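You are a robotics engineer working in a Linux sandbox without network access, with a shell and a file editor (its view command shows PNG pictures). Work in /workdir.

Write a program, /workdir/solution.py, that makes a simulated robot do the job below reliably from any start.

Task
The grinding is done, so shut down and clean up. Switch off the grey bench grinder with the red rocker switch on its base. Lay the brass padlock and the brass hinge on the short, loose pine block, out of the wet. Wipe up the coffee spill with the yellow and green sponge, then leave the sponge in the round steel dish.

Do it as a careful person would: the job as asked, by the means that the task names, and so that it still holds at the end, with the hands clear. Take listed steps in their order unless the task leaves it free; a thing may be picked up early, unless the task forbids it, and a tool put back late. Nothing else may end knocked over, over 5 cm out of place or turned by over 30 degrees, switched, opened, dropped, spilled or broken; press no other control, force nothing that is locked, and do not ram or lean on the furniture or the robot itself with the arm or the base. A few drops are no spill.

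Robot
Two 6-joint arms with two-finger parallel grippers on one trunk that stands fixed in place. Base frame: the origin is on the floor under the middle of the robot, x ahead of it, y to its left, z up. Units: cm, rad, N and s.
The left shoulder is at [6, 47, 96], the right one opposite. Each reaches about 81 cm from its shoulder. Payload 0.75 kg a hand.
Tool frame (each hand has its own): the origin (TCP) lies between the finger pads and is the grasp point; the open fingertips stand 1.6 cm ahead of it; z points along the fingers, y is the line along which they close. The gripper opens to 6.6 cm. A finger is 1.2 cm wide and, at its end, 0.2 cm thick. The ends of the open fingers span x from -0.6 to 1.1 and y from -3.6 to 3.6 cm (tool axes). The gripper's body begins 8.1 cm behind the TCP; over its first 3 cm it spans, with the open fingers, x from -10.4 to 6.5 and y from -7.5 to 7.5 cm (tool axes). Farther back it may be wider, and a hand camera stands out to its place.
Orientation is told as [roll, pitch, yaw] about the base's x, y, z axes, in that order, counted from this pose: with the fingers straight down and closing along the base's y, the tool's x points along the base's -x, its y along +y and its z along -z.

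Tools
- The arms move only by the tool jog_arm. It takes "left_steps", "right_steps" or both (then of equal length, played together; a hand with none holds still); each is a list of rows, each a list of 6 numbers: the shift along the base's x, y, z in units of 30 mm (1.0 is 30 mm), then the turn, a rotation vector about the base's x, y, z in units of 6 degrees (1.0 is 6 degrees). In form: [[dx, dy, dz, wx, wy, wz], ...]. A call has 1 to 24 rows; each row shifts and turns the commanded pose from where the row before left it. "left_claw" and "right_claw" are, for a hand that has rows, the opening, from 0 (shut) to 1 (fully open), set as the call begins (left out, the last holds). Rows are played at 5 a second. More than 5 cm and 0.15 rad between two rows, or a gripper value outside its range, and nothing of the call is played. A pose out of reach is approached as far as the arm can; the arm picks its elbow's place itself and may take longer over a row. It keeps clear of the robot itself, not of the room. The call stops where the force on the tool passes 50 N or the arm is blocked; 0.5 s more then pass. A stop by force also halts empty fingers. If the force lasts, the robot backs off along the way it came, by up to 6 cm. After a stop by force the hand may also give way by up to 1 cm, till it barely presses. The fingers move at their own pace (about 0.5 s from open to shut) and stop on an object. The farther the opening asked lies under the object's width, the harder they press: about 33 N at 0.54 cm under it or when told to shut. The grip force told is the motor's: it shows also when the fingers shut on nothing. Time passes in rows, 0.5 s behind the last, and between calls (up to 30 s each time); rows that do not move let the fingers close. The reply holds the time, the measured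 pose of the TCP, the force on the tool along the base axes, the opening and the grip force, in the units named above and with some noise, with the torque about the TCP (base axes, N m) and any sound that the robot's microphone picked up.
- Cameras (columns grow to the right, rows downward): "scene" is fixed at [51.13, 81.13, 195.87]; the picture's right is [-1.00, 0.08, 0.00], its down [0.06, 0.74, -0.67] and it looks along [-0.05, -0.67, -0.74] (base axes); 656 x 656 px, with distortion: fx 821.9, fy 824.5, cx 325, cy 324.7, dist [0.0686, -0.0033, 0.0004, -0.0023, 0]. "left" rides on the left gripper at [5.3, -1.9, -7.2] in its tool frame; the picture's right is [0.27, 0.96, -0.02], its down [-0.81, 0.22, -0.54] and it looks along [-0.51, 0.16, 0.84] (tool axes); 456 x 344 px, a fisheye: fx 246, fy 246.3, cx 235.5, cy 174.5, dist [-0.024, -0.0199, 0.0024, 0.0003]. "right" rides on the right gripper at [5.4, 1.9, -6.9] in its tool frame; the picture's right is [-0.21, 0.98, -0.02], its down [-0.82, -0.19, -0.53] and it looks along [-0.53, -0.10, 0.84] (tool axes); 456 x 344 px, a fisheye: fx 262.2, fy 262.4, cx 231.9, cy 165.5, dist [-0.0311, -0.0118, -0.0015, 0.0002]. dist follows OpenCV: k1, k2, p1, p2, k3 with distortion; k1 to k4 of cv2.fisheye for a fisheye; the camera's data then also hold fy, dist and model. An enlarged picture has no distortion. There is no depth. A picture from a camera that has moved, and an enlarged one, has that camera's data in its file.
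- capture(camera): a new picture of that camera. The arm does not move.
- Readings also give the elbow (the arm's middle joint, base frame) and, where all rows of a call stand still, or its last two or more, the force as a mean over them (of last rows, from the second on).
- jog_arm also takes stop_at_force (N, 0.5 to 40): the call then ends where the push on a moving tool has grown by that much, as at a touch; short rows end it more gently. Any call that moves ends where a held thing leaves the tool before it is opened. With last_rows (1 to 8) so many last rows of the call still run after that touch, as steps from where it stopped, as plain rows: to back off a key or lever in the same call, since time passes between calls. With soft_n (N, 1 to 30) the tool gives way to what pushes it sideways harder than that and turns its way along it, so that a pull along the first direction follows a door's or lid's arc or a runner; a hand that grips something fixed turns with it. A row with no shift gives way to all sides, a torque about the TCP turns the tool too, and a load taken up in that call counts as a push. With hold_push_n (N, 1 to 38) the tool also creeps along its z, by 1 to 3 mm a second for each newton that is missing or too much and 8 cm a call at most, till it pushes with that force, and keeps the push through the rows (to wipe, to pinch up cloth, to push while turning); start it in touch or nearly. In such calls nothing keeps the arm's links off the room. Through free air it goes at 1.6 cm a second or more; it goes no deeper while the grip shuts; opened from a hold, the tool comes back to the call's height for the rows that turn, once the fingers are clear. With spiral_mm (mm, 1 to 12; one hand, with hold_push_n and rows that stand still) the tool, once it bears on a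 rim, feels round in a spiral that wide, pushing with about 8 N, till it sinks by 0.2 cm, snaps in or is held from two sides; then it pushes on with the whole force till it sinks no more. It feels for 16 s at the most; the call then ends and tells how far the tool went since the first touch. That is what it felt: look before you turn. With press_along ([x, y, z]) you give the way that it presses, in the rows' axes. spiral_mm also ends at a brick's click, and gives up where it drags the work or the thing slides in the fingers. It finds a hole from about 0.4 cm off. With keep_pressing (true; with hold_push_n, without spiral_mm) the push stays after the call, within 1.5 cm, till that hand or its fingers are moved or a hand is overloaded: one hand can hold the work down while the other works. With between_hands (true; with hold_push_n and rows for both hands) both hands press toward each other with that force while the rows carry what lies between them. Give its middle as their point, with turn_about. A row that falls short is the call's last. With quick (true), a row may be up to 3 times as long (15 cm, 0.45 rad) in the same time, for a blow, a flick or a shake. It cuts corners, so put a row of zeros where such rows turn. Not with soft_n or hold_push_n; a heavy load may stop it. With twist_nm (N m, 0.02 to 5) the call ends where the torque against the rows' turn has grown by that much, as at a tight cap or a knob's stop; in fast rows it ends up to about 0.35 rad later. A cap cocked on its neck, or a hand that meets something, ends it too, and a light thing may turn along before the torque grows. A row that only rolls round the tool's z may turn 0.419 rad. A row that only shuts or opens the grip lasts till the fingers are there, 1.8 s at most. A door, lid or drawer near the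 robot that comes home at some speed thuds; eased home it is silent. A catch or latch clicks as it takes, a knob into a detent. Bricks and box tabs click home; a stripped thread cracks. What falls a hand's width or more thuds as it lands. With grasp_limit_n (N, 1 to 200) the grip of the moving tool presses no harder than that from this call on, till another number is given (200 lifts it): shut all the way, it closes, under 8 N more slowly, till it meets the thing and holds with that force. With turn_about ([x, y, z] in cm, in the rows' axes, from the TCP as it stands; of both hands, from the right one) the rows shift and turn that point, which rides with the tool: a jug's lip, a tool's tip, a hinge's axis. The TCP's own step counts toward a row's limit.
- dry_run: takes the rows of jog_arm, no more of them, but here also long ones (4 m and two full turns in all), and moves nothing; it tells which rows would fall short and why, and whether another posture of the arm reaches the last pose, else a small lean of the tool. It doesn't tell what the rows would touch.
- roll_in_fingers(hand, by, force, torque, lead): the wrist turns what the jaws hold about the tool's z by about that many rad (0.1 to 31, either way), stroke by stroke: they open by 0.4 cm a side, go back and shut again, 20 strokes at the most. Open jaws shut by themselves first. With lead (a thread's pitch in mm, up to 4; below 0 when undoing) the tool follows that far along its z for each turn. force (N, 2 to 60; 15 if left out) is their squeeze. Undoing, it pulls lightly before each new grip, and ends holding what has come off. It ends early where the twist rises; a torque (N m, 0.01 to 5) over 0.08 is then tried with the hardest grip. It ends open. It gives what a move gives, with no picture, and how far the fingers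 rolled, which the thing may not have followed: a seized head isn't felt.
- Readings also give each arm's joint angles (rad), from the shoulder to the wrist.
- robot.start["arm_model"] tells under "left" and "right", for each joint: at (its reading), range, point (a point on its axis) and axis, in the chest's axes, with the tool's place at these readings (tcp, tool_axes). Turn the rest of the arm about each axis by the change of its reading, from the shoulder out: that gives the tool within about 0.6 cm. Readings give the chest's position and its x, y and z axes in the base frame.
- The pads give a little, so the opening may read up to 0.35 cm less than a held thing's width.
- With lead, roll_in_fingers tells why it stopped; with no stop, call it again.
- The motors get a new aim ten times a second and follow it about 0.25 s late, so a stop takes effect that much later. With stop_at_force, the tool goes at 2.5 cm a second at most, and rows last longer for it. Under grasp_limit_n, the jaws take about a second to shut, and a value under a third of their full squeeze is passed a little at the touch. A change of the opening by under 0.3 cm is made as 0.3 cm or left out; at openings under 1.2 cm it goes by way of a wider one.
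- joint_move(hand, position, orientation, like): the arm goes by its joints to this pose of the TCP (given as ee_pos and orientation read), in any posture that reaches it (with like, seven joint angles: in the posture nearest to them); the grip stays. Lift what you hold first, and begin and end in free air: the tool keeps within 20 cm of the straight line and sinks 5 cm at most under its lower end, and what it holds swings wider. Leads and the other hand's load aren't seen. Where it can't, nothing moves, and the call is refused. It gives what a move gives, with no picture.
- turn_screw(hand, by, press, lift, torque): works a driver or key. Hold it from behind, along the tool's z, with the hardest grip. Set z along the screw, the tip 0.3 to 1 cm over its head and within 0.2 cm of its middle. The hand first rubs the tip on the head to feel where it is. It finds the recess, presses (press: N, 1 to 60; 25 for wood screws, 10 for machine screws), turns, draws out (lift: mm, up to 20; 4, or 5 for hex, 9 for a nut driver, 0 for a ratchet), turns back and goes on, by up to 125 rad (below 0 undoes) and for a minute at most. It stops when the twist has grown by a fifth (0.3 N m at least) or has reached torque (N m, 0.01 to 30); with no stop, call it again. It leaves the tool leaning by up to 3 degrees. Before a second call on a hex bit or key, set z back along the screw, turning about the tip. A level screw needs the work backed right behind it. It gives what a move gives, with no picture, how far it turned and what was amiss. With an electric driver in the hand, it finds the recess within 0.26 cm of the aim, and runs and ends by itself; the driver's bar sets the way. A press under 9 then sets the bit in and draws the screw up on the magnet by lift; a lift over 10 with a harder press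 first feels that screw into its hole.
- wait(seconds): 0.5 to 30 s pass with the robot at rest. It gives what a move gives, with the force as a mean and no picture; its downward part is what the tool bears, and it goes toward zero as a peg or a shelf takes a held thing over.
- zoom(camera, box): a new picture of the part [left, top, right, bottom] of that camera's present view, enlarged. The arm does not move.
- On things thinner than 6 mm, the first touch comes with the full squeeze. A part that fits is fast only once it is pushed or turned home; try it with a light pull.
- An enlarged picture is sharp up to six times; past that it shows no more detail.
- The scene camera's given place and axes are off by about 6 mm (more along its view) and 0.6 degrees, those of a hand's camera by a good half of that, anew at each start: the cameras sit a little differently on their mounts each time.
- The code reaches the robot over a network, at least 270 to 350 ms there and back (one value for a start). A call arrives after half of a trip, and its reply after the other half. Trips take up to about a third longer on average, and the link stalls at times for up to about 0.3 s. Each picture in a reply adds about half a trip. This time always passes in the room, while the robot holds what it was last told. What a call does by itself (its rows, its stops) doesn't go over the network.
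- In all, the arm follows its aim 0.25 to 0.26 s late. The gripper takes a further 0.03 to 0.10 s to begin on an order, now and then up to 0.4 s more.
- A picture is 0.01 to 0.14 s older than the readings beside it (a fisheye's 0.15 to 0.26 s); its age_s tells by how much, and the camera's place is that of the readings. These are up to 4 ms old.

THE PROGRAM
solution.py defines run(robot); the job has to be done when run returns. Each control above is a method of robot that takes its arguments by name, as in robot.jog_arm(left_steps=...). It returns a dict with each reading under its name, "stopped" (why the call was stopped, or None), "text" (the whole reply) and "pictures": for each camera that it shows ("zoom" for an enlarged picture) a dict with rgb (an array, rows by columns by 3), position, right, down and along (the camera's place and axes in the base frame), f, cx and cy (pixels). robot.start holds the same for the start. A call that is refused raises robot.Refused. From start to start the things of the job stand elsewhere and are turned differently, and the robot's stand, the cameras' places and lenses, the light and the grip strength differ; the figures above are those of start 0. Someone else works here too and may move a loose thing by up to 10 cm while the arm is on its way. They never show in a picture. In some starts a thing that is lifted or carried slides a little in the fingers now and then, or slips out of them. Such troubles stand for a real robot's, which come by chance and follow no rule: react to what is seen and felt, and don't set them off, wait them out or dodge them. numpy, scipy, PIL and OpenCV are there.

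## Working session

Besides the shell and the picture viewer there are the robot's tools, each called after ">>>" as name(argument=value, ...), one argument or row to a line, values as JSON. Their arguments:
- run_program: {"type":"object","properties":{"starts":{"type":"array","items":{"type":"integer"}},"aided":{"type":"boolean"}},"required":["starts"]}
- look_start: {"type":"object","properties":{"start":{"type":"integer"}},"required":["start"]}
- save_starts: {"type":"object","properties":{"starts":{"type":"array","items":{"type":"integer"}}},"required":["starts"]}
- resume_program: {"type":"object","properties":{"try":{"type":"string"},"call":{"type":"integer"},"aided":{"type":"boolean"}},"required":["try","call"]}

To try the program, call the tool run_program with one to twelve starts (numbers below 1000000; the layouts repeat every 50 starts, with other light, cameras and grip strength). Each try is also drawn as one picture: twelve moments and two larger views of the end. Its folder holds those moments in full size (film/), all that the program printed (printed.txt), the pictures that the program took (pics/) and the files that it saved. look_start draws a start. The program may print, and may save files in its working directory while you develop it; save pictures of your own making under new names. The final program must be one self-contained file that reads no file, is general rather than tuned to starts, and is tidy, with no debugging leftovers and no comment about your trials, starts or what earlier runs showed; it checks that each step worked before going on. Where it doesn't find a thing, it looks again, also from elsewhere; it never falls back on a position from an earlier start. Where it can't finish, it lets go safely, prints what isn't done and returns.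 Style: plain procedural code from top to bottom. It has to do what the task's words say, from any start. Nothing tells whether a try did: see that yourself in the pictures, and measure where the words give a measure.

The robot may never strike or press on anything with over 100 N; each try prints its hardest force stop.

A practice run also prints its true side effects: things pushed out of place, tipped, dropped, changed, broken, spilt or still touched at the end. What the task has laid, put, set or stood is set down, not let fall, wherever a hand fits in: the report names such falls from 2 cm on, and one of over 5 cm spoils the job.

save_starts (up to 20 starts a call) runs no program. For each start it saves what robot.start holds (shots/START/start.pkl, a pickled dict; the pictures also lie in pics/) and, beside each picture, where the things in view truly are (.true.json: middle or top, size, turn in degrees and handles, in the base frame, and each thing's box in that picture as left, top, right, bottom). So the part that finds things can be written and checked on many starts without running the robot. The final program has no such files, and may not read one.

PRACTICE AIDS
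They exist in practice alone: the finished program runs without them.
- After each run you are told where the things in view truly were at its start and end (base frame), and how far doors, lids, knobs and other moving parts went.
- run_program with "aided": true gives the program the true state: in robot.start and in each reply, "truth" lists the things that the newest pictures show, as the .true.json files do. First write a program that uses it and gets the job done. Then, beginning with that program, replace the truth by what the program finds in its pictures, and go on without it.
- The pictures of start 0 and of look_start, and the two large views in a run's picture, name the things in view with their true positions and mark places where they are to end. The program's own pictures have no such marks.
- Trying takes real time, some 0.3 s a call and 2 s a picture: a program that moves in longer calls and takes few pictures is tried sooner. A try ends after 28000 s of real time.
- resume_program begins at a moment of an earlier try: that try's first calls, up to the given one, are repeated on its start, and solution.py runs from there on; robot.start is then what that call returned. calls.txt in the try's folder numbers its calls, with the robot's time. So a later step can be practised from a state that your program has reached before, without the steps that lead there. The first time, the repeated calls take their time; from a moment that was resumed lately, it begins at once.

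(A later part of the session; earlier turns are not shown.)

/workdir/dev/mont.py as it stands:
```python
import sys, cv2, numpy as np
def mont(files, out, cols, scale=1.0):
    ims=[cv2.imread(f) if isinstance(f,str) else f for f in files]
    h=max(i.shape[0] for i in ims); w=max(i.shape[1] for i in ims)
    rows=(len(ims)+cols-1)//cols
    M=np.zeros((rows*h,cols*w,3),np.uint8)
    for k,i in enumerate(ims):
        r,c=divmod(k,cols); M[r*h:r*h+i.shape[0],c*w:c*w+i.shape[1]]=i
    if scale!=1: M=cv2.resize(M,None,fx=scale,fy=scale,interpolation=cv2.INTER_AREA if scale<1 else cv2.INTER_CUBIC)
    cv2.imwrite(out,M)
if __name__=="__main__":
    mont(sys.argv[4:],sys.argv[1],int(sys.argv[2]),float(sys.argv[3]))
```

```bash
cd /workdir && cat src/5_job.py
```

```text
# ---------------------------------------------------------------- picking and placing

SURE = {'block': 0.8, 'sponge': 0.95, 'dish': 0.88, 'hinge': 0.8, 'padlock': 0.72}  # least scores
OPENING = {'padlock': 0.9, 'hinge': 0.42, 'sponge': 1.0, 'dish': 0.5}
HELD_GAP = {'padlock': (3.0, 4.8), 'hinge': (0.25, 1.0), 'sponge': (0.9, 2.5), 'dish': (0.15, 1.2)}
# Where the fingertips go, along and across a thing, and the hand's yaw against it. The sponge is
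# as wide as the open hand, so it is taken across a corner.
GRIPS = {'padlock': [(0, 0, 0), (0, 0, 180)], 'hinge': [(0, 0, 0), (0, 0, 180)],
         'sponge': [(-3.1, -1.6, 45), (3.1, -1.6, 135), (3.1, 1.6, 225), (-3.1, 1.6, 315)]}


def nearer_hand(place):
    return min(SHOULDER, key=lambda hand: apart(place, SHOULDER[hand]))


def within(thing, place):
    """A place along and across a thing, from its middle."""
    offset = (np.asarray(place) - thing['place'])[..., :2]
    return offset @ np.array([unit(thing['yaw'])[:2], unit(thing['yaw'] + 90)[:2]]).T


def raised(pic, height):
    """A picture in which things that lie this high are found as if they lay on the bench."""
    return dict(pic, position=pic['position'] - height * UP)


def without(pic, name, thing):
    """A picture with a known thing blanked out."""
    turn = Rotation.from_euler('z', thing['yaw'], degrees=True).as_matrix()
    top = shape(name)[0]
    outline = np.r_[top, top * [1, 1, 0]] * [1.06, 1.06, 1] @ turn.T + thing['place']
    usable = pic['usable'].copy()
    cv2.fillConvexPoly(usable, cv2.convexHull(np.rint(project(pic, outline)).astype(np.int32)), 0)
    return dict(pic, usable=usable)


def take_stock(rig):
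    """Make a new map and find the things on it, each one where the larger ones leave room."""
    survey(rig)
    chart, rig['things'] = rig['map'], {}
    for name in ('sponge', 'dish', 'block', 'hinge', 'padlock'):
        fits = [fit for fit in find(chart, name, MAP_MIDDLE, MAP_HALF, 4) if fit['score'] > SURE[name]]
        if fits:
            rig['things'][name] = fits[0]
            chart = without(chart, name, fits[0])


def search_bench(rig, name):
    """Look over the bench with the hands' cameras for a thing that the map does not show."""
    best = {'score': SURE[name]}
    for hand, ways in (('left', (-60, -40, -20, 10, 40)), ('right', (45, 25, 5))):
        for way in ways:
            tip = at(SHOULDER[hand] + 28 * unit(way), 22)
            move(rig, hand, tip, tool_axes(way, 0), claw=1)
            fit = find(look(rig, hand), name, tip + 12 * unit(way), 20, 3)[0]
            best = max(best, fit, key=lambda thing: thing['score'])
        park(rig, hand)
    if 'place' in best:
        rig['things'][name] = best


def locate(rig, name):
    if name not in rig['things']:
        search_bench(rig, name)
    return rig['things'].get(name)


def spot(pic, name, thing):
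    """The best fit of a thing in a picture, where it was last seen or up to a hand's width off."""
    fits = [refine(pic, name, thing)] + find(pic, name, thing['place'], 11, 2)
    best = max(fits, key=lambda fit: fit['score'] - 0.008 * apart(fit['place'], thing['place']))
    best['yaw'] = thing['yaw'] + wrap(best['yaw'] - thing['yaw'], 360 if name == 'padlock' else 180)
    return best


def strain(rig, hand, tip, yaw, lean):
    """How near a pose takes the arm to the ends of its reach and of its wrist's roll."""
    return (3 * max(0, stretch(rig, hand, tip, tool_axes(yaw, lean)) - FULL_STRETCH + 1)
            + 0.2 * max(0, abs(wrap(yaw - bearing(hand, tip))) - 135))


def grip_pose(thing, grip):
    """The fingertips' place and the hand's yaw for this grip on a thing."""
    yaw = thing['yaw']
    return thing['place'] + grip[0] * unit(yaw) + grip[1] * unit(yaw + 90), yaw + grip[2]


def gripped_thing(tip, yaw, grip):
    """Where a thing lies that the fingertips hold with this grip."""
    yaw = yaw - grip[2]
    return {'place': tip - grip[0] * unit(yaw) - grip[1] * unit(yaw + 90), 'yaw': yaw}


def grip_cost(rig, hand, thing, grip, lean):
    """Low for a grip within easy reach that keeps the hand's bulk off the tall tools at the back."""
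    place, yaw = grip_pose(thing, grip)
    return (strain(rig, hand, at(place, 4), yaw, lean) + 0.15 * abs(lean - 20)
            - np.cos(np.radians(yaw - 15)))


def creep(rig, hand, contact, way, axes, early=1.0, late=0.6, give=0.4):
    """Step along a line till the hand is held up near where contact is due, or something clicks."""
    lag, clicks = 0.0, rig['clicks']
    for _ in range(40):
        before = (hand_pose(rig, hand)[0] - contact) @ way
        if before > late or lag > (give if before > -early else 2.2) or rig['clicks'] != clicks:
            break
        if not move(rig, hand, contact + (before + 0.3) * way, axes):
            break
        gain = (hand_pose(rig, hand)[0] - contact) @ way - before
        lag = 0.0 if gain > 0.18 else lag + 0.3 - gain


def holds(rig, hand, name):
    least, most = HELD_GAP[name]
    return least < finger_gap(rig, hand) < most and rig['reply'][hand + '_finger_force'] > 2.5


def hover_over(rig, hand, name):
    """Bring the open hand over a thing, following it if it is moved; gives grip and lean, or None."""
    thing, chosen, stayed = rig['things'][name], None, False
    for _ in range(6):
        costs = {(grip, lean): grip_cost(rig, hand, thing, grip, lean)
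                 for grip in GRIPS[name] for lean in range(-20, 41, 5)}
        near = stayed and costs[chosen] < min(costs.values()) + 2
        chosen = chosen if near else min(costs, key=costs.get)
        place, yaw = grip_pose(thing, chosen[0])
        axes = tool_axes(yaw, chosen[1])
        if near:
            settle(rig, hand, at(place - 1.5 * unit(yaw), 5.5), axes, 0.4)
        else:
            move(rig, hand, at(place - 3 * unit(yaw) - 3 * unit(bearing(hand, place)), 9), axes, claw=1)
        seen = spot(look(rig, hand), name, thing)
        if seen['score'] < SURE[name] - 0.1:
            return None
        stayed = apart(seen['place'], thing['place']) < 1.5 and abs(seen['yaw'] - thing['yaw']) < 12
        thing = rig['things'][name] = seen
        if near and stayed:
            return chosen
    return None


def pick(rig, hand, name):
    """Take a thing off the bench; gives how it lies in the hand, or None."""
    chosen = hover_over(rig, hand, name)
    if chosen is None:
        return None
    (grip, lean), thing = chosen, rig['things'][name]
    place, yaw = grip_pose(thing, grip)
    axes = tool_axes(yaw, lean)
    set_claw(rig, hand, OPENING[name])
    settle(rig, hand, at(place, max(HEIGHT[name] + 1, 2)), axes, 0.2, step=1.5)
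    seen = refine(look(rig, hand), name, thing)
    if seen['score'] < 0.7 * thing['score']:
        return None
    place = grip_pose(seen, grip)[0]
    if name == 'sponge':
        for height in (3.7, 3.0, 2.0, 1.0, 1.0):
            move(rig, hand, at(place, height), axes)
        set_claw(rig, hand, 0.17)
    else:
        floor = 0.55 * abs(np.sin(np.radians(lean))) + (HEIGHT[name] if name == 'hinge' else 0)
        creep(rig, hand, at(place, floor), -UP, axes, late=0.6 if name == 'hinge' else -0.3)
        set_claw(rig, hand, 0)
    if not holds(rig, hand, name):
        set_claw(rig, hand, OPENING[name])
        return None
    return {'grip': grip, 'lean': lean, 'size': seen['size'],
            'height': hand_pose(rig, hand)[0][2] - BENCH}


def look_past(rig, hand, name, held):
    """A picture of the hand's camera without the thing that the hand holds."""
    pic = look(rig, hand)
    tip, axes = hand_pose(rig, hand)
    return without(pic, name, gripped_thing(tip - held['height'] * UP, heading(-axes[:, 0]), held['grip']))


def pose_on_block(rig, hand, name, held):
    """The place, yaw and lean that lay a brass part on its own half of the block."""
    block = rig['things']['block']
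    end = unit(rig['far end'] + wrap(block['yaw'] - rig['far end'], 180))
    length, width, ahead, half = (6.25, 4, 1.3, 1) if name == 'padlock' else (7.6, 6.3, 0, -1)
    options = []
    for turn in range(0, 360, 15):
        yaw = block['yaw'] + turn
        along, across = abs(unit(turn)[:2]) * held['size'] / 2
        extent, breadth = length * along + width * across, length * across + width * along
        place = (block['place'] + half * end * max(6.4 - extent, extent + 0.4 + 0.6 * half - 0.25)
                 - ahead * held['size'] * unit(yaw - held['grip'][2]))
        for more in (-10, -5, 0, 5, 10, 15, 20):
            lean = held['lean'] + more
            cost = (strain(rig, hand, at(place, HEIGHT['block'] + 2), yaw, lean) + 0.15 * abs(more)
                    + 2 * extent + max(0, breadth - 3.8) - np.cos(np.radians(yaw - bearing(hand, place))))
            options.append((cost, place, yaw, lean))
    return min(options, key=lambda option: option[0])[1:]


def pose_in_dish(rig, hand, name, held):
    """The place, yaw and lean that lay the sponge in the middle of the dish."""
    middle = rig['things']['dish']['place']
    place, yaw = grip_pose({'place': middle, 'yaw': bearing(hand, middle) - held['grip'][2]}, held['grip'])
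    return place, yaw, min(held['lean'] + np.arange(0, 25, 2),
                           key=lambda lean: strain(rig, hand, at(place, 4), yaw, lean) + 0.15 * lean)


def put(rig, hand, name, held, target):
    """Carry a held thing to the block or the dish and set it down; tells whether it got there."""
    plan, floor = (pose_on_block, HEIGHT['block']) if target == 'block' else (pose_in_dish, 0.3)
    height = held['height'] + HEIGHT[target] + 2.6
    start = hand_pose(rig, hand)[0]
    rise(rig, hand, height + 1.5)
    for attempt in range(5):
        place, yaw, lean = plan(rig, hand, name, held)
        settle(rig, hand, at(place, height), tool_axes(yaw, lean), 0.5, step=2.5)
        if not holds(rig, hand, name):
            return False
        known = rig['things'][target]
        seen = spot(look_past(rig, hand, name, held), target, known)
        if seen['score'] < 0.3 or attempt == 2:
            move(rig, hand, at(start, height), step=2.5)
            rig['things'][target] = spot(scene_picture(rig), target, known)
        elif apart(seen['place'], known['place']) > 0.7:
            rig['things'][target] = seen
        else:
            break
    place, yaw, lean = plan(rig, hand, name, held)
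    axes = tool_axes(yaw, lean)
    settle(rig, hand, at(place, height), axes, 0.3)
    move(rig, hand, at(place, held['height'] + floor + 2), axes, step=1.2)
    creep(rig, hand, at(place, held['height'] + floor), -UP, axes, early=1.6,
          late=0.8 if target == 'block' else 0)
    arrived = holds(rig, hand, name)
    let_go(rig, hand, name)
    return arrived


def let_go(rig, hand, name):
    """Open the fingers just clear of a thing that rests, and lift them off it."""
    set_claw(rig, hand, 0.95 if name == 'sponge' else min(1, (finger_gap(rig, hand) + 1.8) / 6.6))
    tip, axes = hand_pose(rig, hand)
    for lift in (1, 2, 3.5):
        move(rig, hand, tip + lift * UP, axes, step=1)
    rise(rig, hand)


# ---------------------------------------------------------------- the grinder

def switched_off(rig):
    return rig['clicks'] % 2 == 1


def sight_rocker(rig, hand, hint):
    """The rocker's middle as a hand's camera sees it, looking along the back of the bench."""
    for aside in (0, -12, 12, -24, 24):
        way = bearing(hand, hint + [0, aside, 0])
        distance = min(apart(hint, SHOULDER[hand]) - 17, 60)
        move(rig, hand, at(SHOULDER[hand] + distance * unit(way), TRAVEL), tool_axes(way, 25), claw=1)
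        rocker = find_rocker(look(rig, hand), hint + [0, aside, 0], 16)
        if rocker is not None:
            way = bearing(hand, rocker)
            settle(rig, hand, at(rocker - 12 * unit(way), 7.5), tool_axes(way, 40), 0.6)
            closer = find_rocker(look(rig, hand), rocker, 6)
            return rocker if closer is None else closer
    return None


def finger_lean(rig, hand, rocker):
    """The lean at which the fingers reach the rocker with the hand clear of things, or None."""
    way = bearing(hand, rocker)
    for lean in range(44, 65, 2):
        axes = tool_axes(way, lean)
        if stretch(rig, hand, at(rocker + 0.2 * unit(way), 3.4), axes) > FULL_STRETCH:
            continue
        tips = [at(rocker - back * unit(way), 3.4) for back in (0, 1.5, 3)]
        parts = [(tip + axes @ part, size) for tip in tips
                 for part, size in ((np.zeros(3), 2.5), (rig[hand]['seat'], 1.8))]
        if not any(apart(part, rig['things'][name]['place']) < radius + size + 0.7
                   and part[2] - size < BENCH + HEIGHT[name]
                   for name, radius in (('dish', DISH_RIM), ('sponge', 5.5)) if name in rig['things']
                   for part, size in parts):
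            return lean
    return None


def press_with_fingers(rig, hand, rocker, lean):
    """Push the rocker's raised upper half with the shut fingers."""
    way = bearing(hand, rocker)
    axes, forward = tool_axes(way, lean), unit(way)
    move(rig, hand, at(rocker - 3 * forward, 7), axes, step=2, claw=0.55)
    settle(rig, hand, at(rocker - 2.5 * forward, 3.6), axes, 0.3, step=1.5)
    closer = find_rocker(look(rig, hand), rocker, 5)
    if closer is not None:
        rocker = rocker + (closer - rocker) @ axes[:, 1] * axes[:, 1]
    set_claw(rig, hand, 0)
    for height in (3.35, 3.0, 3.7):
        settle(rig, hand, at(rocker - 2 * forward, height), axes, 0.2)
        creep(rig, hand, at(rocker - 0.5 * forward, height), forward, axes, 0.6, 1.0, 0.9)
        move(rig, hand, at(rocker - 3 * forward, height + 0.5), axes, step=1.5)
        if switched_off(rig):
            break
    move(rig, hand, at(rocker - 4 * forward, 9), axes, step=2)
    move(rig, hand, at(rocker - 16 * forward, TRAVEL), tool_axes(way, 30))


def grip_dish(rig, hand, way):
    """Take the dish by its near wall, the hand leant so that it reaches far along this bearing."""
    side = np.sign(rig[hand]['seat'][1])
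    axes, inward = tool_axes(way - 45 * side, 35, 21 * side), unit(way + 45 * side)
    for attempt in range(4):
        dish = rig['things']['dish']
        move(rig, hand, at(dish['place'] - 8 * inward, 7 if attempt else 9), axes, claw=OPENING['dish'])
        seen = rig['things']['dish'] = spot(look(rig, hand), 'dish', dish)
        if seen['score'] < 0.55:
            return False
        if attempt and apart(seen['place'], dish['place']) < 1:
            break
    settle(rig, hand, at(seen['place'] - 7.8 * inward, 5.8), axes, 0.3)
    settle(rig, hand, at(seen['place'] - 6.4 * inward, 2.2), axes, 0.2, step=1)
    set_claw(rig, hand, 0)
    return holds(rig, hand, 'dish')


def slide_dish(rig, hand, tip, axes):
    """Slide the held dish over the bench in a straight line; tells whether it is still held."""
    start = at(hand_pose(rig, hand)[0], tip[2] - BENCH)
    for place in np.linspace(start, tip, 2 + int(apart(start, tip) / 3))[1:]:
        if holds(rig, hand, 'dish'):
            move(rig, hand, place, axes, step=1.2)
    return holds(rig, hand, 'dish')


def press_with_dish(rig, hand, rocker):
    """Push a rocker that the fingers cannot reach with the dish's rim, and put the dish back."""
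    home = None
    for _ in range(4):
        if locate(rig, 'dish') is None:
            return
        if home is not None and switched_off(rig) and apart(rig['things']['dish']['place'], home) < 3:
            return
        if grip_dish(rig, hand, bearing(hand, rocker)):
            tip, axes = hand_pose(rig, hand)
            offset = tip - rig['things']['dish']['place']
            home = rig['things']['dish']['place'] if home is None else home
            contact = at(rocker - DISH_RIM * unit(0), 0) + offset
            if not switched_off(rig) and slide_dish(rig, hand, contact - 2.5 * unit(0), axes):
                look(rig, hand)
                creep(rig, hand, contact, unit(0), axes, 0.6, 1.5, 0.9)
                slide_dish(rig, hand, contact - 3 * unit(0), axes)
            if slide_dish(rig, hand, home + offset, axes):
                settle(rig, hand, home + offset, axes, 0.3)
        let_go(rig, hand, 'dish')
        take_stock(rig)


def switch_off_grinder(rig):
    hint = find_rocker(rig['map'], MAP_MIDDLE, MAP_HALF)
    hints = [] if hint is None else [hint]
    hints += [at(SHOULDER[hand] + 78 * unit(way), 0) for hand, way in (('right', 15), ('left', -15))]
    for hint in hints:
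        hand = nearer_hand(hint)
        rocker = sight_rocker(rig, hand, hint)
        if rocker is not None:
            lean = finger_lean(rig, hand, rocker)
            if lean is not None:
                press_with_fingers(rig, hand, rocker, lean)
            if not switched_off(rig):
                press_with_dish(rig, hand, rocker)
        park(rig, hand)
        if rocker is not None:
            break
    return switched_off(rig)


# ---------------------------------------------------------------- the brass parts

def lies_on_block(rig, name):
    block = rig['things'].get('block')
    if block is None:
        return False
    rgb, shown, _ = top_view(rig['map'], block['place'], 4, HEIGHT['block'], 4)
    fit = find(raised(rig['map'], HEIGHT['block']), name, block['place'], 7, 3)[0]
    return fit['score'] > 0.6 and all(abs(within(block, fit['place'])) < (6.5, 3.5))


def lay_on_block(rig, name):
    for _ in range(4):
        block, thing = locate(rig, 'block'), locate(rig, name)
        if block is not None and thing is not None:
            hand = nearer_hand((block['place'] + thing['place']) / 2)
            way = bearing(hand, block['place'])
            rig.setdefault('far end', way + wrap(block['yaw'] - way, 180))
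            held = pick(rig, hand, name)
            if held is not None:
                put(rig, hand, name, held, 'block')
        take_stock(rig)
        if lies_on_block(rig, name):
            return True
    return False


# ---------------------------------------------------------------- the spill and the sponge

def room_for_sponge(rig, sponge):
    """Whether the sponge can lie so without touching the block or the dish."""
    turn = Rotation.from_euler('z', sponge['yaw'], degrees=True).as_matrix()
    area = np.mgrid[-5:5:11j, -3.5:3.5:8j, 0:1].reshape(3, -1).T @ turn.T + sponge['place']
    block, dish = rig['things'].get('block'), rig['things'].get('dish')
    return not (block is not None and (abs(within(block, area)) < (8.2, 5.2)).all(1).any()
                or dish is not None and np.linalg.norm(within(dish, area), axis=1).min() < DISH_RIM + 0.3)


def strokes(rig, wet, yaw, grip):
    """The fingertips' way in sideways strokes over the wet places, and the share that it covers."""
    frame = {'place': wet.mean(0), 'yaw': yaw}
    cells = within(frame, wet)
    low, high = cells.min(0), cells.max(0)
    spread = max(0.5, (high[0] - low[0]) / 2 - 1)
    ends, covered = [], np.zeros(len(wet), bool)
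    for lane in (low[0] + high[0]) / 2 + spread * np.array([1, 0, -1]):
        middle = frame['place'] + (lane - 2) * unit(yaw)
        free = [s for s in np.arange(low[1] - 1, high[1] + 1, 0.25)
                if room_for_sponge(rig, gripped_thing(middle + s * unit(yaw + 90), yaw, grip))]
        if free:
            ends += [middle + s * unit(yaw + 90) for s in (np.median(free), free[0], free[-1], np.median(free))]
            covered |= ((abs(cells[:, 0] - lane) < 2.5) & (cells[:, 1] > free[0] - 1.5)
                        & (cells[:, 1] < free[-1] + 1.5))
    return ends, covered.mean()


def wipe(rig, hand, held, wet):
    """Press the held sponge on the bench and rub it over the wet places."""
    way = bearing(hand, wet.mean(0))
    yaw = max(way + np.arange(-90, 91, 30),
              key=lambda y: strokes(rig, wet, y, held['grip'])[1] - abs(y - way) / 5000)
    ends, axes = strokes(rig, wet, yaw, held['grip'])[0], tool_axes(yaw, held['lean'] - 6)
    if not ends:
        return
    rise(rig, hand, held['height'] + 7)
    settle(rig, hand, at(ends[1], held['height'] + 5.5), axes, 0.5, step=2.5)
    look(rig, hand)
    for lift in (2.5, 1, 0.3, -0.3):
        move(rig, hand, at(ends[1], held['height'] + lift), axes, step=1.5)
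    for first, last in zip(ends[1:], ends[2:]):
        for place in np.linspace(first, last, 2 + int(apart(first, last) / 6))[1:]:
            if holds(rig, hand, 'sponge'):
                move(rig, hand, at(place, held['height'] - 0.45), axes, step=1.2)
        if apart(first, last) > 8: SZ(rig, last, 9)
    rise(rig, hand, held['height'] + 7)


def still_wet(pic, wet):
    """The places of the spill and round it that a picture shows brown, and the share it shows."""
    res = 4
    rgb, shown, places = top_view(pic, wet.mean(0), 12, 0, res)
    spill = np.zeros(shown.shape, bool)
    columns, rows = np.clip(np.rint((wet - places[0, 0])[:, :2] * res).astype(int), 0, 24 * res).T
    spill[rows, columns] = True
    light, red, _ = (blur(t, 1) for t in tints(rgb, pic['wood']))
    return places[grow(spill, res) & shown & (red > 0.18) & (light < -0.2)], shown[spill].mean()


def wipe_spill(rig):
    """Wipe till the bench is seen to be dry, then set the sponge in the dish."""
    spill = wet = find_spill(rig['map'])
    for _ in range(4):
        sponge = locate(rig, 'sponge')
        if sponge is not None and locate(rig, 'dish') is not None:
            hand = nearer_hand(rig['things']['dish']['place'])
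            held = pick(rig, hand, 'sponge')
            for _ in range(3):
                if held is None or not len(wet) or not holds(rig, hand, 'sponge'):
                    break
                wipe(rig, hand, held, wet)
                way = bearing(hand, spill.mean(0))
                aside = spill.mean(0) - 7 * unit(way) - 10 * np.sign(rig[hand]['seat'][1]) * unit(way + 90)
                move(rig, hand, at(aside, held['height'] + 7), tool_axes(way, held['lean']), step=2.5)
                wet, share = still_wet(look_past(rig, hand, 'sponge', held), spill)
                print('wet', len(wet), share)
            if held is not None and holds(rig, hand, 'sponge'):
                put(rig, hand, 'sponge', held, 'dish')
                take_stock(rig)
                return True
        take_stock(rig)
    return False


def run(robot):
    rig = new_rig(robot)
    take_stock(rig)
    print('switch', switch_off_grinder(rig))
    for name in ('padlock', 'hinge'):
        print(name, lay_on_block(rig, name))
    print('wipe', wipe_spill(rig))
```

```bash
cd /workdir && cat dev/mk.sh dev/hook.py dev/x4.py dev/zm.py; ls runs | tail -30
```

```text
#!/bin/bash
# mk.sh [extra files]: solution.py = sources + dev hooks + extras; "mk.sh final" = sources only
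cd /workdir
if [ "$1" = final ]; then cat src/[0-9]_*.py > solution.py; else cat src/[0-9]_*.py dev/hook.py "$@" > solution.py; fi
python3 -m py_compile solution.py && rm -rf __pycache__ && wc -l solution.py

# ---- dev hooks
import pickle, time
np.set_printoptions(precision=2,suppress=True,linewidth=170)
_STD=('time_s','left_','right_','chest','right joints','left joints')
_log=open('log.txt','w'); _n=[0]
def LOG(*a): print(*a,file=_log,flush=True)
def SHOW(rig,hand,tag='',out=print):
    r=rig['reply']; tip,axes=hand_pose(rig,hand); v=about_shoulder(hand,tip,axes)
    out(tag,'t%.0f'%r['time_s'],hand[0],tip-[0,0,BENCH],'r%.1f ylS'%v[0],np.r_[wrap(v[1]+v[3]),v[4:]].round(1),'W%.1f'%stretch(rig,hand,tip,axes),'F',np.round(r[hand+'_contact_force']),'gap',r[hand+'_finger_gap'],r[hand+'_finger_force'],[l[:200] for l in r['text'].split('\n') if not l.startswith(_STD)] or '')
_jog=jog
def jog(rig,hand,rows,claw=None,**o):
    import sys
    ok=_jog(rig,hand,rows,claw,**o); f=sys._getframe(1)
    while f.f_code.co_name in('move','settle','set_claw'): f=f.f_back
    SHOW(rig,hand,'  %s[%d]'%(f.f_code.co_name,len(rows)),LOG)
    if not ok: SHOW(rig,hand,'STOP in %s'%f.f_code.co_name)
    return ok
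def SZ(rig,P,rad=14):
    sc=rig['robot'].start['pictures']['scene']; u=project(dict(sc,model=None),P); r=rad*sc['f']/np.linalg.norm(np.array(P)-sc['position']); u=np.clip(u,r,656-r)
    z=rig['robot'].zoom(camera='scene',box=[int(u[0]-r),int(u[1]-r),int(u[0]+r),int(u[1]+r)]); _n[0]+=1
    cv2.imwrite('d%03d_z.png'%_n[0],z['pictures']['zoom']['rgb'][...,::-1]); return z
_look=look
def look(rig,hand):
    pic=_look(rig,hand); _n[0]+=1; e=rig[hand]['error']
    SHOW(rig,hand,'LOOK %d %s err %s %s'%(_n[0],pic['located'],np.degrees(e[:3]).round(1),e[3:]),LOG)
    cv2.imwrite('d%03d_%s.png'%(_n[0],hand[0]),pic['rgb'][...,::-1]); pickle.dump(pic,open('d%03d.pkl'%_n[0],'wb')); return pic
_survey=survey
def survey(rig):
    _survey(rig); _n[0]+=1; LOG('SURVEY',_n[0]); pickle.dump(rig['map'],open('map%03d.pkl'%_n[0],'wb'))
def _fmt(o):
    if isinstance(o,dict): return '{'+' '.join('%s=%s'%(k[:3],_fmt(v)) for k,v in o.items())+'}' if len(o)<7 else '{..}'
    if isinstance(o,(tuple,list)): return '('+','.join(map(_fmt,o))+')' if len(o)<5 else '[%d]'%len(o)
    if isinstance(o,(float,np.floating)): return '%.2f'%o
    if isinstance(o,np.ndarray): return str(o.round(1)) if o.size<7 else 'arr%d'%len(o)
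    return str(o)
def _trace(name):
    f=globals()[name]
    def g(*a,**k):
        r=f(*a,**k); LOG('>',name,*[x for x in a if isinstance(x,str)],'->',_fmt(a[0]['things'] if name=='take_stock' else r)); return r
    globals()[name]=g
for _f in 'take_stock spot find_rocker finger_lean pick put hover_over grip_dish pose_in_dish pose_on_block lies_on_block lies_in_dish search_bench still_wet seen_on_block'.split():
    if _f in globals(): _trace(_f)
_creep=creep
def creep(rig,hand,contact,way,*a,**k):
    r=_creep(rig,hand,contact,way,*a,**k); LOG('> creep ended',hand_pose(rig,hand)[0]-contact,'clicks',rig['clicks']); SZ(rig,hand_pose(rig,hand)[0]+4*way*[1,1,0],11); return r
def run(robot):
    rig=new_rig(robot); take_stock(rig); w=find_spill(rig['map']); print(wipe_spill(rig)); SZ(rig,w.mean(0),9); SZ(rig,at(rig['things']['dish']['place'],2),10)
import sys,glob,cv2,numpy as np; sys.path.insert(0,'/workdir/dev')
from mont import mont
# zm.py size cols RUNGLOB:slice ...
size,cols=int(sys.argv[1]),int(sys.argv[2]); F=[]
for a in sys.argv[3:]:
    r,sl=a.split('@'); f=sorted(glob.glob(sorted(glob.glob('/workdir/runs/%s'%r))[-1]+'/d[0-9]*.png'))
    if ':' in sl: F+=eval('f['+sl+']')
    else: F+=[x for n in sl.split(',') for x in f if '/d%03d'%int(n) in x]
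def one(i):
    m=cv2.imread(i)
    if m.shape[0]==m.shape[1]: c=m.shape[0]//8; m=m[c:-c]
    k=size/m.shape[1]; m=cv2.resize(m,None,fx=k,fy=k,interpolation=cv2.INTER_AREA); cv2.putText(m,i.split('start')[-1][:-4],(3,14),0,0.5,(0,255,255),1); return m
mont([one(i) for i in F],'/workdir/dev/m1.png',cols)
004_start0
005_start3
006_start32
007_start3
008_start29
009_start0
010_start28
010_start6
011_start1
011_start10
011_start14
011_start15
011_start2
011_start24
011_start26
011_start39
011_start7
011_start9
012_start3
013_start29
013_start3
014_start3
015_start10
015_start29
015_start37
016_start3
017_start10
017_start19
017_start29
017_start37
```

View /workdir/start0/pics/000_scene.png

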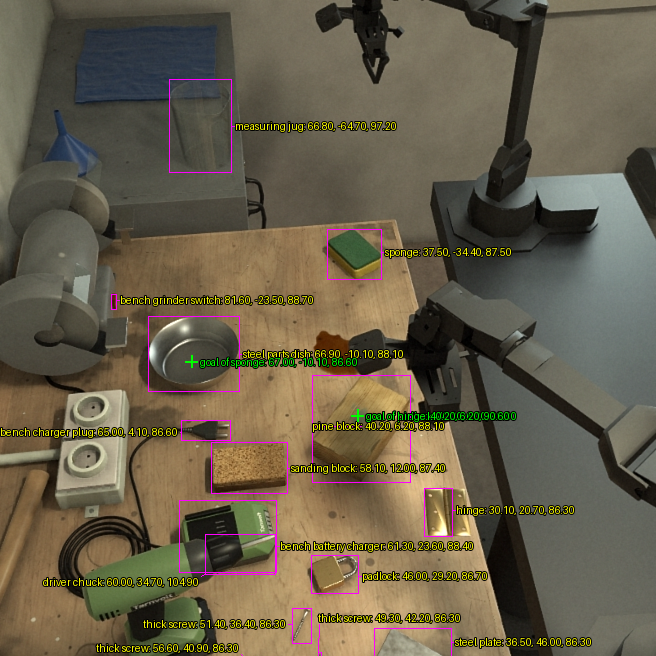

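```bash
cd /workdir && ls runs/017_start37 && head -60 runs/017_start37/log.txt | cut -c1-220; python3 dev/zm.py 400 4 '017_start37@0:8'
```

```text
calls.txt
d002.pkl
d002_r.png
d003.pkl
d003_r.png
d004.pkl
d004_r.png
d006.pkl
d006_r.png
d007.pkl
d007_r.png
d008.pkl
d008_r.png
d009.pkl
d009_r.png
d010_z.png
d011_z.png
d012_z.png
d013.pkl
d013_r.png
d014.pkl
d014_r.png
d015_z.png
d017_z.png
d018_z.png
film
film.png
log.txt
map001.pkl
map005.pkl
map016.pkl
pics
printed.txt
solution.py
  park[14] t4 l [ 9.08 20.87 22.85] r26.3 ylS [-83.4  -0.6  -1.2] W43.6 F [  2. -12.   4.] gap 6.59 0.0 
  park[14] t7 r [  9.07 -20.87  22.5 ] r26.3 ylS [83.  -0.6  0.9] W43.4 F [ 3. 12.  8.] gap 6.59 0.1 
SURVEY 1
> take_stock -> {spo={pla=[ 32.7 -30.5  86. ] yaw=137.30 siz=1.00 sco=1.66} dis={pla=[ 62.  -14.6  86. ] yaw=0 siz=1.00 sco=1.37} blo={pla=[42.   4.1 86. ] yaw=94.70 siz=1.00 sco=1.08} hin={pla=[30.7 29.4 86. ] yaw=174.0
  hover_over[14] t22 r [ 23.72 -31.63   9.38] r23.5 ylS [ 2.9 20.8 -0.7] W26.9 F [3. 6. 4.] gap 6.59 0.0 
LOOK 2 True err [-0.4 -0.8 -0.3] [0.4  1.16 0.55] t22 r [ 24.12 -30.47   9.92] r24.5 ylS [ 2.6 21.6 -1.2] W26.9 F [3. 6. 4.] gap 6.59 0.0 
> spot sponge -> {pla=[ 32.5 -30.4  86. ] yaw=137.30 siz=0.98 sco=1.26}
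  hover_over[3] t25 r [ 27.74 -29.61   5.72] r27.8 ylS [ 1.8 20.8  0.5] W26.2 F [-0.  2.  7.] gap 6.59 0.1 
LOOK 3 True err [-0.5 -0.7 -0.2] [0.19 1.15 0.71] t25 r [ 27.52 -29.62   5.88] r27.7 ylS [ 1.9 20.7  0.3] W26.2 F [-0.  2.  7.] gap 6.59 0.1 
> spot sponge -> {pla=[ 32.6 -30.4  86. ] yaw=137.30 siz=1.00 sco=1.18}
> hover_over right sponge -> ((3.10,1.60,225),20)
  pick[3] t28 r [ 27.52 -29.63   5.87] r27.7 ylS [ 1.9 20.7  0.3] W26.2 F [-0.  2.  8.] gap 6.59 0.1 
  pick[3] t30 r [ 28.89 -29.79   3.89] r28.6 ylS [ 2.4 19.5 -0.2] W26.2 F [-6. -4.  2.] gap 6.59 0.0 
  pick[2] t31 r [ 29.16 -29.58   4.04] r29.0 ylS [ 2.4 19.7 -0.2] W26.5 F [-6. -6. -3.] gap 6.59 0.1 
LOOK 4 True err [-0.5 -0.7 -0.1] [0.2  1.16 0.68] t31 r [ 29.17 -29.57   4.02] r29.0 ylS [ 2.5 19.7 -0.1] W26.5 F [-6. -6. -3.] gap 6.59 0.1 
  pick[2] t33 r [ 29.22 -29.5    3.92] r29.1 ylS [ 2.5 19.8 -0.1] W26.5 F [-4. -7.  1.] gap 6.59 0.0 
  pick[2] t34 r [ 29.57 -29.08   3.31] r29.6 ylS [ 2.3 20.7  0.6] W26.3 F [1. 2. 8.] gap 6.59 0.1 
  pick[2] t36 r [ 29.34 -29.32   2.1 ] r29.3 ylS [ 2.5 20.2  0. ] W25.7 F [ 0.  2. 10.] gap 6.59 0.1 
  pick[2] t37 r [ 29.13 -29.48   0.99] r29.0 ylS [ 2.1 19.7  0. ] W25.1 F [2. 4. 8.] gap 6.59 0.0 
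  pick[2] t38 r [ 29.13 -29.52   0.92] r29.0 ylS [ 1.9 19.9 -0. ] W25.0 F [4. 1. 6.] gap 6.59 0.1 
  pick[3] t40 r [ 29.14 -29.44   0.9 ] r29.0 ylS [ 2.1 20.1 -0.1] W25.0 F [ 0. -1.  5.] gap 1.09 0.0 
  pick[3] t42 r [ 29.14 -29.44   0.9 ] r29.0 ylS [ 2.1 20.1 -0.1] W25.0 F [-1. -0.  1.] gap 6.55 0.1 
> pick right sponge -> None
  rise[7] t45 r [ 28.79 -29.83   9.93] r28.5 ylS [ 2.1 18.7 -1.4] W30.2 F [ -0.   0. -10.] gap 6.55 0.0 
  park[14] t48 r [  9.27 -21.03  23.01] r26.2 ylS [82.8  0.8  1.1] W42.0 F [ -0. -10. -10.] gap 6.55 0.0 
SURVEY 5
> take_stock -> {spo={pla=[ 35.4 -27.1  86. ] yaw=134.70 siz=1.00 sco=1.65} dis={pla=[ 62.  -14.6  86. ] yaw=0 siz=1.00 sco=1.37} blo={pla=[42.   4.1 86. ] yaw=94.70 siz=1.00 sco=1.09} hin={pla=[30.7 29.4 86. ] yaw=174.0
  hover_over[14] t61 r [ 26.57 -27.41   9.52] r28.4 ylS [ 0.2 20.3  0.1] W29.7 F [1. 3. 8.] gap 6.55 0.1 
LOOK 6 True err [-0.6 -0.9 -0.3] [0.27 1.22 0.68] t61 r [ 26.63 -27.35   9.52] r28.5 ylS [ 0.  20.5 -0. ] W29.7 F [1. 3. 8.] gap 6.55 0.1 
> spot sponge -> {pla=[ 35.2 -27.   86. ] yaw=136.00 siz=1.00 sco=1.18}
  hover_over[3] t64 r [ 30.09 -26.52   5.08] r31.6 ylS [ 0.4 19.4 -0.8] W29.8 F [-9. -7.  0.] gap 6.55 0.2 
  hover_over[2] t66 r [ 30.46 -26.06   5.45] r32.2 ylS [ 1.4 20.  -0.1] W30.2 F [-8. -6. -2.] gap 6.55 0.0 
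LOOK 7 True err [-0.6 -0.8 -0.3] [0.2  1.18 0.71] t66 r [ 30.39 -26.1    5.48] r32.1 ylS [ 1.4 19.9 -0.1] W30.2 F [-8. -6. -2.] gap 6.55 0.0 
> spot sponge -> {pla=[ 35.3 -27.   86. ] yaw=136.00 siz=1.00 sco=1.14}
> hover_over right sponge -> ((3.10,1.60,225),20)
  pick[3] t69 r [ 30.39 -26.1    5.49] r32.1 ylS [ 1.4 19.9 -0.1] W30.2 F [-8. -6. -2.] gap 6.55 0.0 
  pick[3] t70 r [ 31.86 -26.04   4.14] r33.3 ylS [ 1.  20.1 -0.1] W30.4 F [-9. -8. -0.] gap 6.55 0.1 
LOOK 8 True err [-0.6 -0.7 -0.2] [0.17 1.17 0.77] t70 r [ 31.83 -26.05   4.2 ] r33.3 ylS [ 1.1 20.  -0.1] W30.4 F [-9. -8. -0.] gap 6.55 0.1 
  pick[2] t72 r [ 32.08 -25.88   3.83] r33.6 ylS [ 1.1 20.2  0.1] W30.4 F [-6. -5.  2.] gap 6.55 0.1 
  pick[2] t74 r [ 32.32 -25.69   3.48] r33.9 ylS [ 1.2 20.7  0.6] W30.3 F [1. 2. 7.] gap 6.55 0.0 
  pick[2] t75 r [ 32.11 -26.04   2.  ] r33.5 ylS [ 0.7 20.2  0.5] W29.5 F [0. 2. 9.] gap 6.55 0.2 
  pick[2] t76 r [ 32.01 -26.14   0.8 ] r33.3 ylS [ 0.8 19.6 -0.2] W29.2 F [2. 4. 6.] gap 6.55 0.1 
  pick[2] t77 r [ 31.9  -25.98   0.83] r33.4 ylS [ 1.3 19.7 -0.3] W29.2 F [4. 1. 4.] gap 6.55 0.0 
  pick[3] t79 r [ 31.82 -26.01   0.74] r33.3 ylS [ 1.3 19.7 -0.3] W29.1 F [4. 4. 3.] gap 1.39 9.4 
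> pick right sponge -> {gri=(3.10,1.60,225) lea=20 siz=1.00 hei=0.74}
  rise[5] t81 r [ 31.57 -26.27   6.79] r32.9 ylS [ 1.2 18.7 -1.2] W32.0 F [  0.   0. -10.] gap 1.36 9.2 
  wipe[9] t84 r [ 45.64 -14.85   6.76] r51.0 ylS [45.4 14.3  1.1] W48.4 F [-15. -11.  -4.] gap 1.36 9.2 
LOOK 9 True err [-0.8 -1.  -0.7] [0.34 0.72 0.73] t84 r [ 45.82 -15.29   6.72] r50.9 ylS [44.8 14.4  0.7] W48.4 F [-15. -11.  -4.] gap 1.36 9.2 
  wipe[4] t86 r [ 46.2  -15.11   3.76] r51.3 ylS [45.4 14.6  0.3] W47.7 F [4. 2. 6.] gap 1.36 8.6 
  wipe[3] t88 r [ 45.69 -15.13   1.71] r50.9 ylS [45.9 13.8  0. ] W47.0 F [5. 2. 6.] gap 1.36 8.7 
  wipe[2] t89 r [ 45.77 -15.01   1.02] r51.0 ylS [45.9 14.   0. ] W46.9 F [4. 2. 7.] gap 1.36 8.8 
  wipe[2] t90 r [ 45.8  -14.99   0.72] r51.1 ylS [45.8 14.5 -0.1] W46.7 F [4. 2. 7.] gap 1.36 9.1 
  wipe[5] t92 r [ 44.54 -13.59   0.61] r51.0 ylS [44.5 14.9 -1.2] W46.3 F [16. -1. 13.] gap 1.28 7.2 
  wipe[7] t95 r [40.44 -9.63  0.59] r50.8 ylS [45.4 14.5 -0.4] W46.2 F [10. -8. 13.] gap 1.51 12.4 
  wipe[5] t97 r [40.47 -9.66  0.62] r50.8 ylS [47.4 14.6  2.1] W46.2 F [ 5. 13. 12.] gap 1.26 6.5 
  wipe[5] t99 r [ 40.28 -13.02   0.6 ] r48.3 ylS [46.4 15.  -0.1] W43.6 F [13. 20. 15.] gap 1.3 7.4 
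  wipe[6] t101 r [ 41.25 -14.81   0.62] r47.7 ylS [46.9 14.2  1.1] W43.5 F [-1. -1.  4.] gap 1.39 8.6 ['stopped in row 4 (right hand): the held thing left the tool; the commanded pose is now the measured one']
  wipe[3] t102 r [ 40.48 -13.76   0.58] r47.9 ylS [45.5 14.5 -0.6] W43.4 F [9. 4. 7.] gap 1.41 9.5 
  wipe[7] t105 r [35.96 -9.61  0.61] r47.9 ylS [45.7 14.6 -0.2] W43.3 F [ 3. -3.  4.] gap 1.41 9.1 
  wipe[6] t107 r [ 38.26 -11.69   0.61] r47.8 ylS [46.7 14.5  1.1] W43.3 F [ 1. 14.  9.] gap 1.28 6.7 
```

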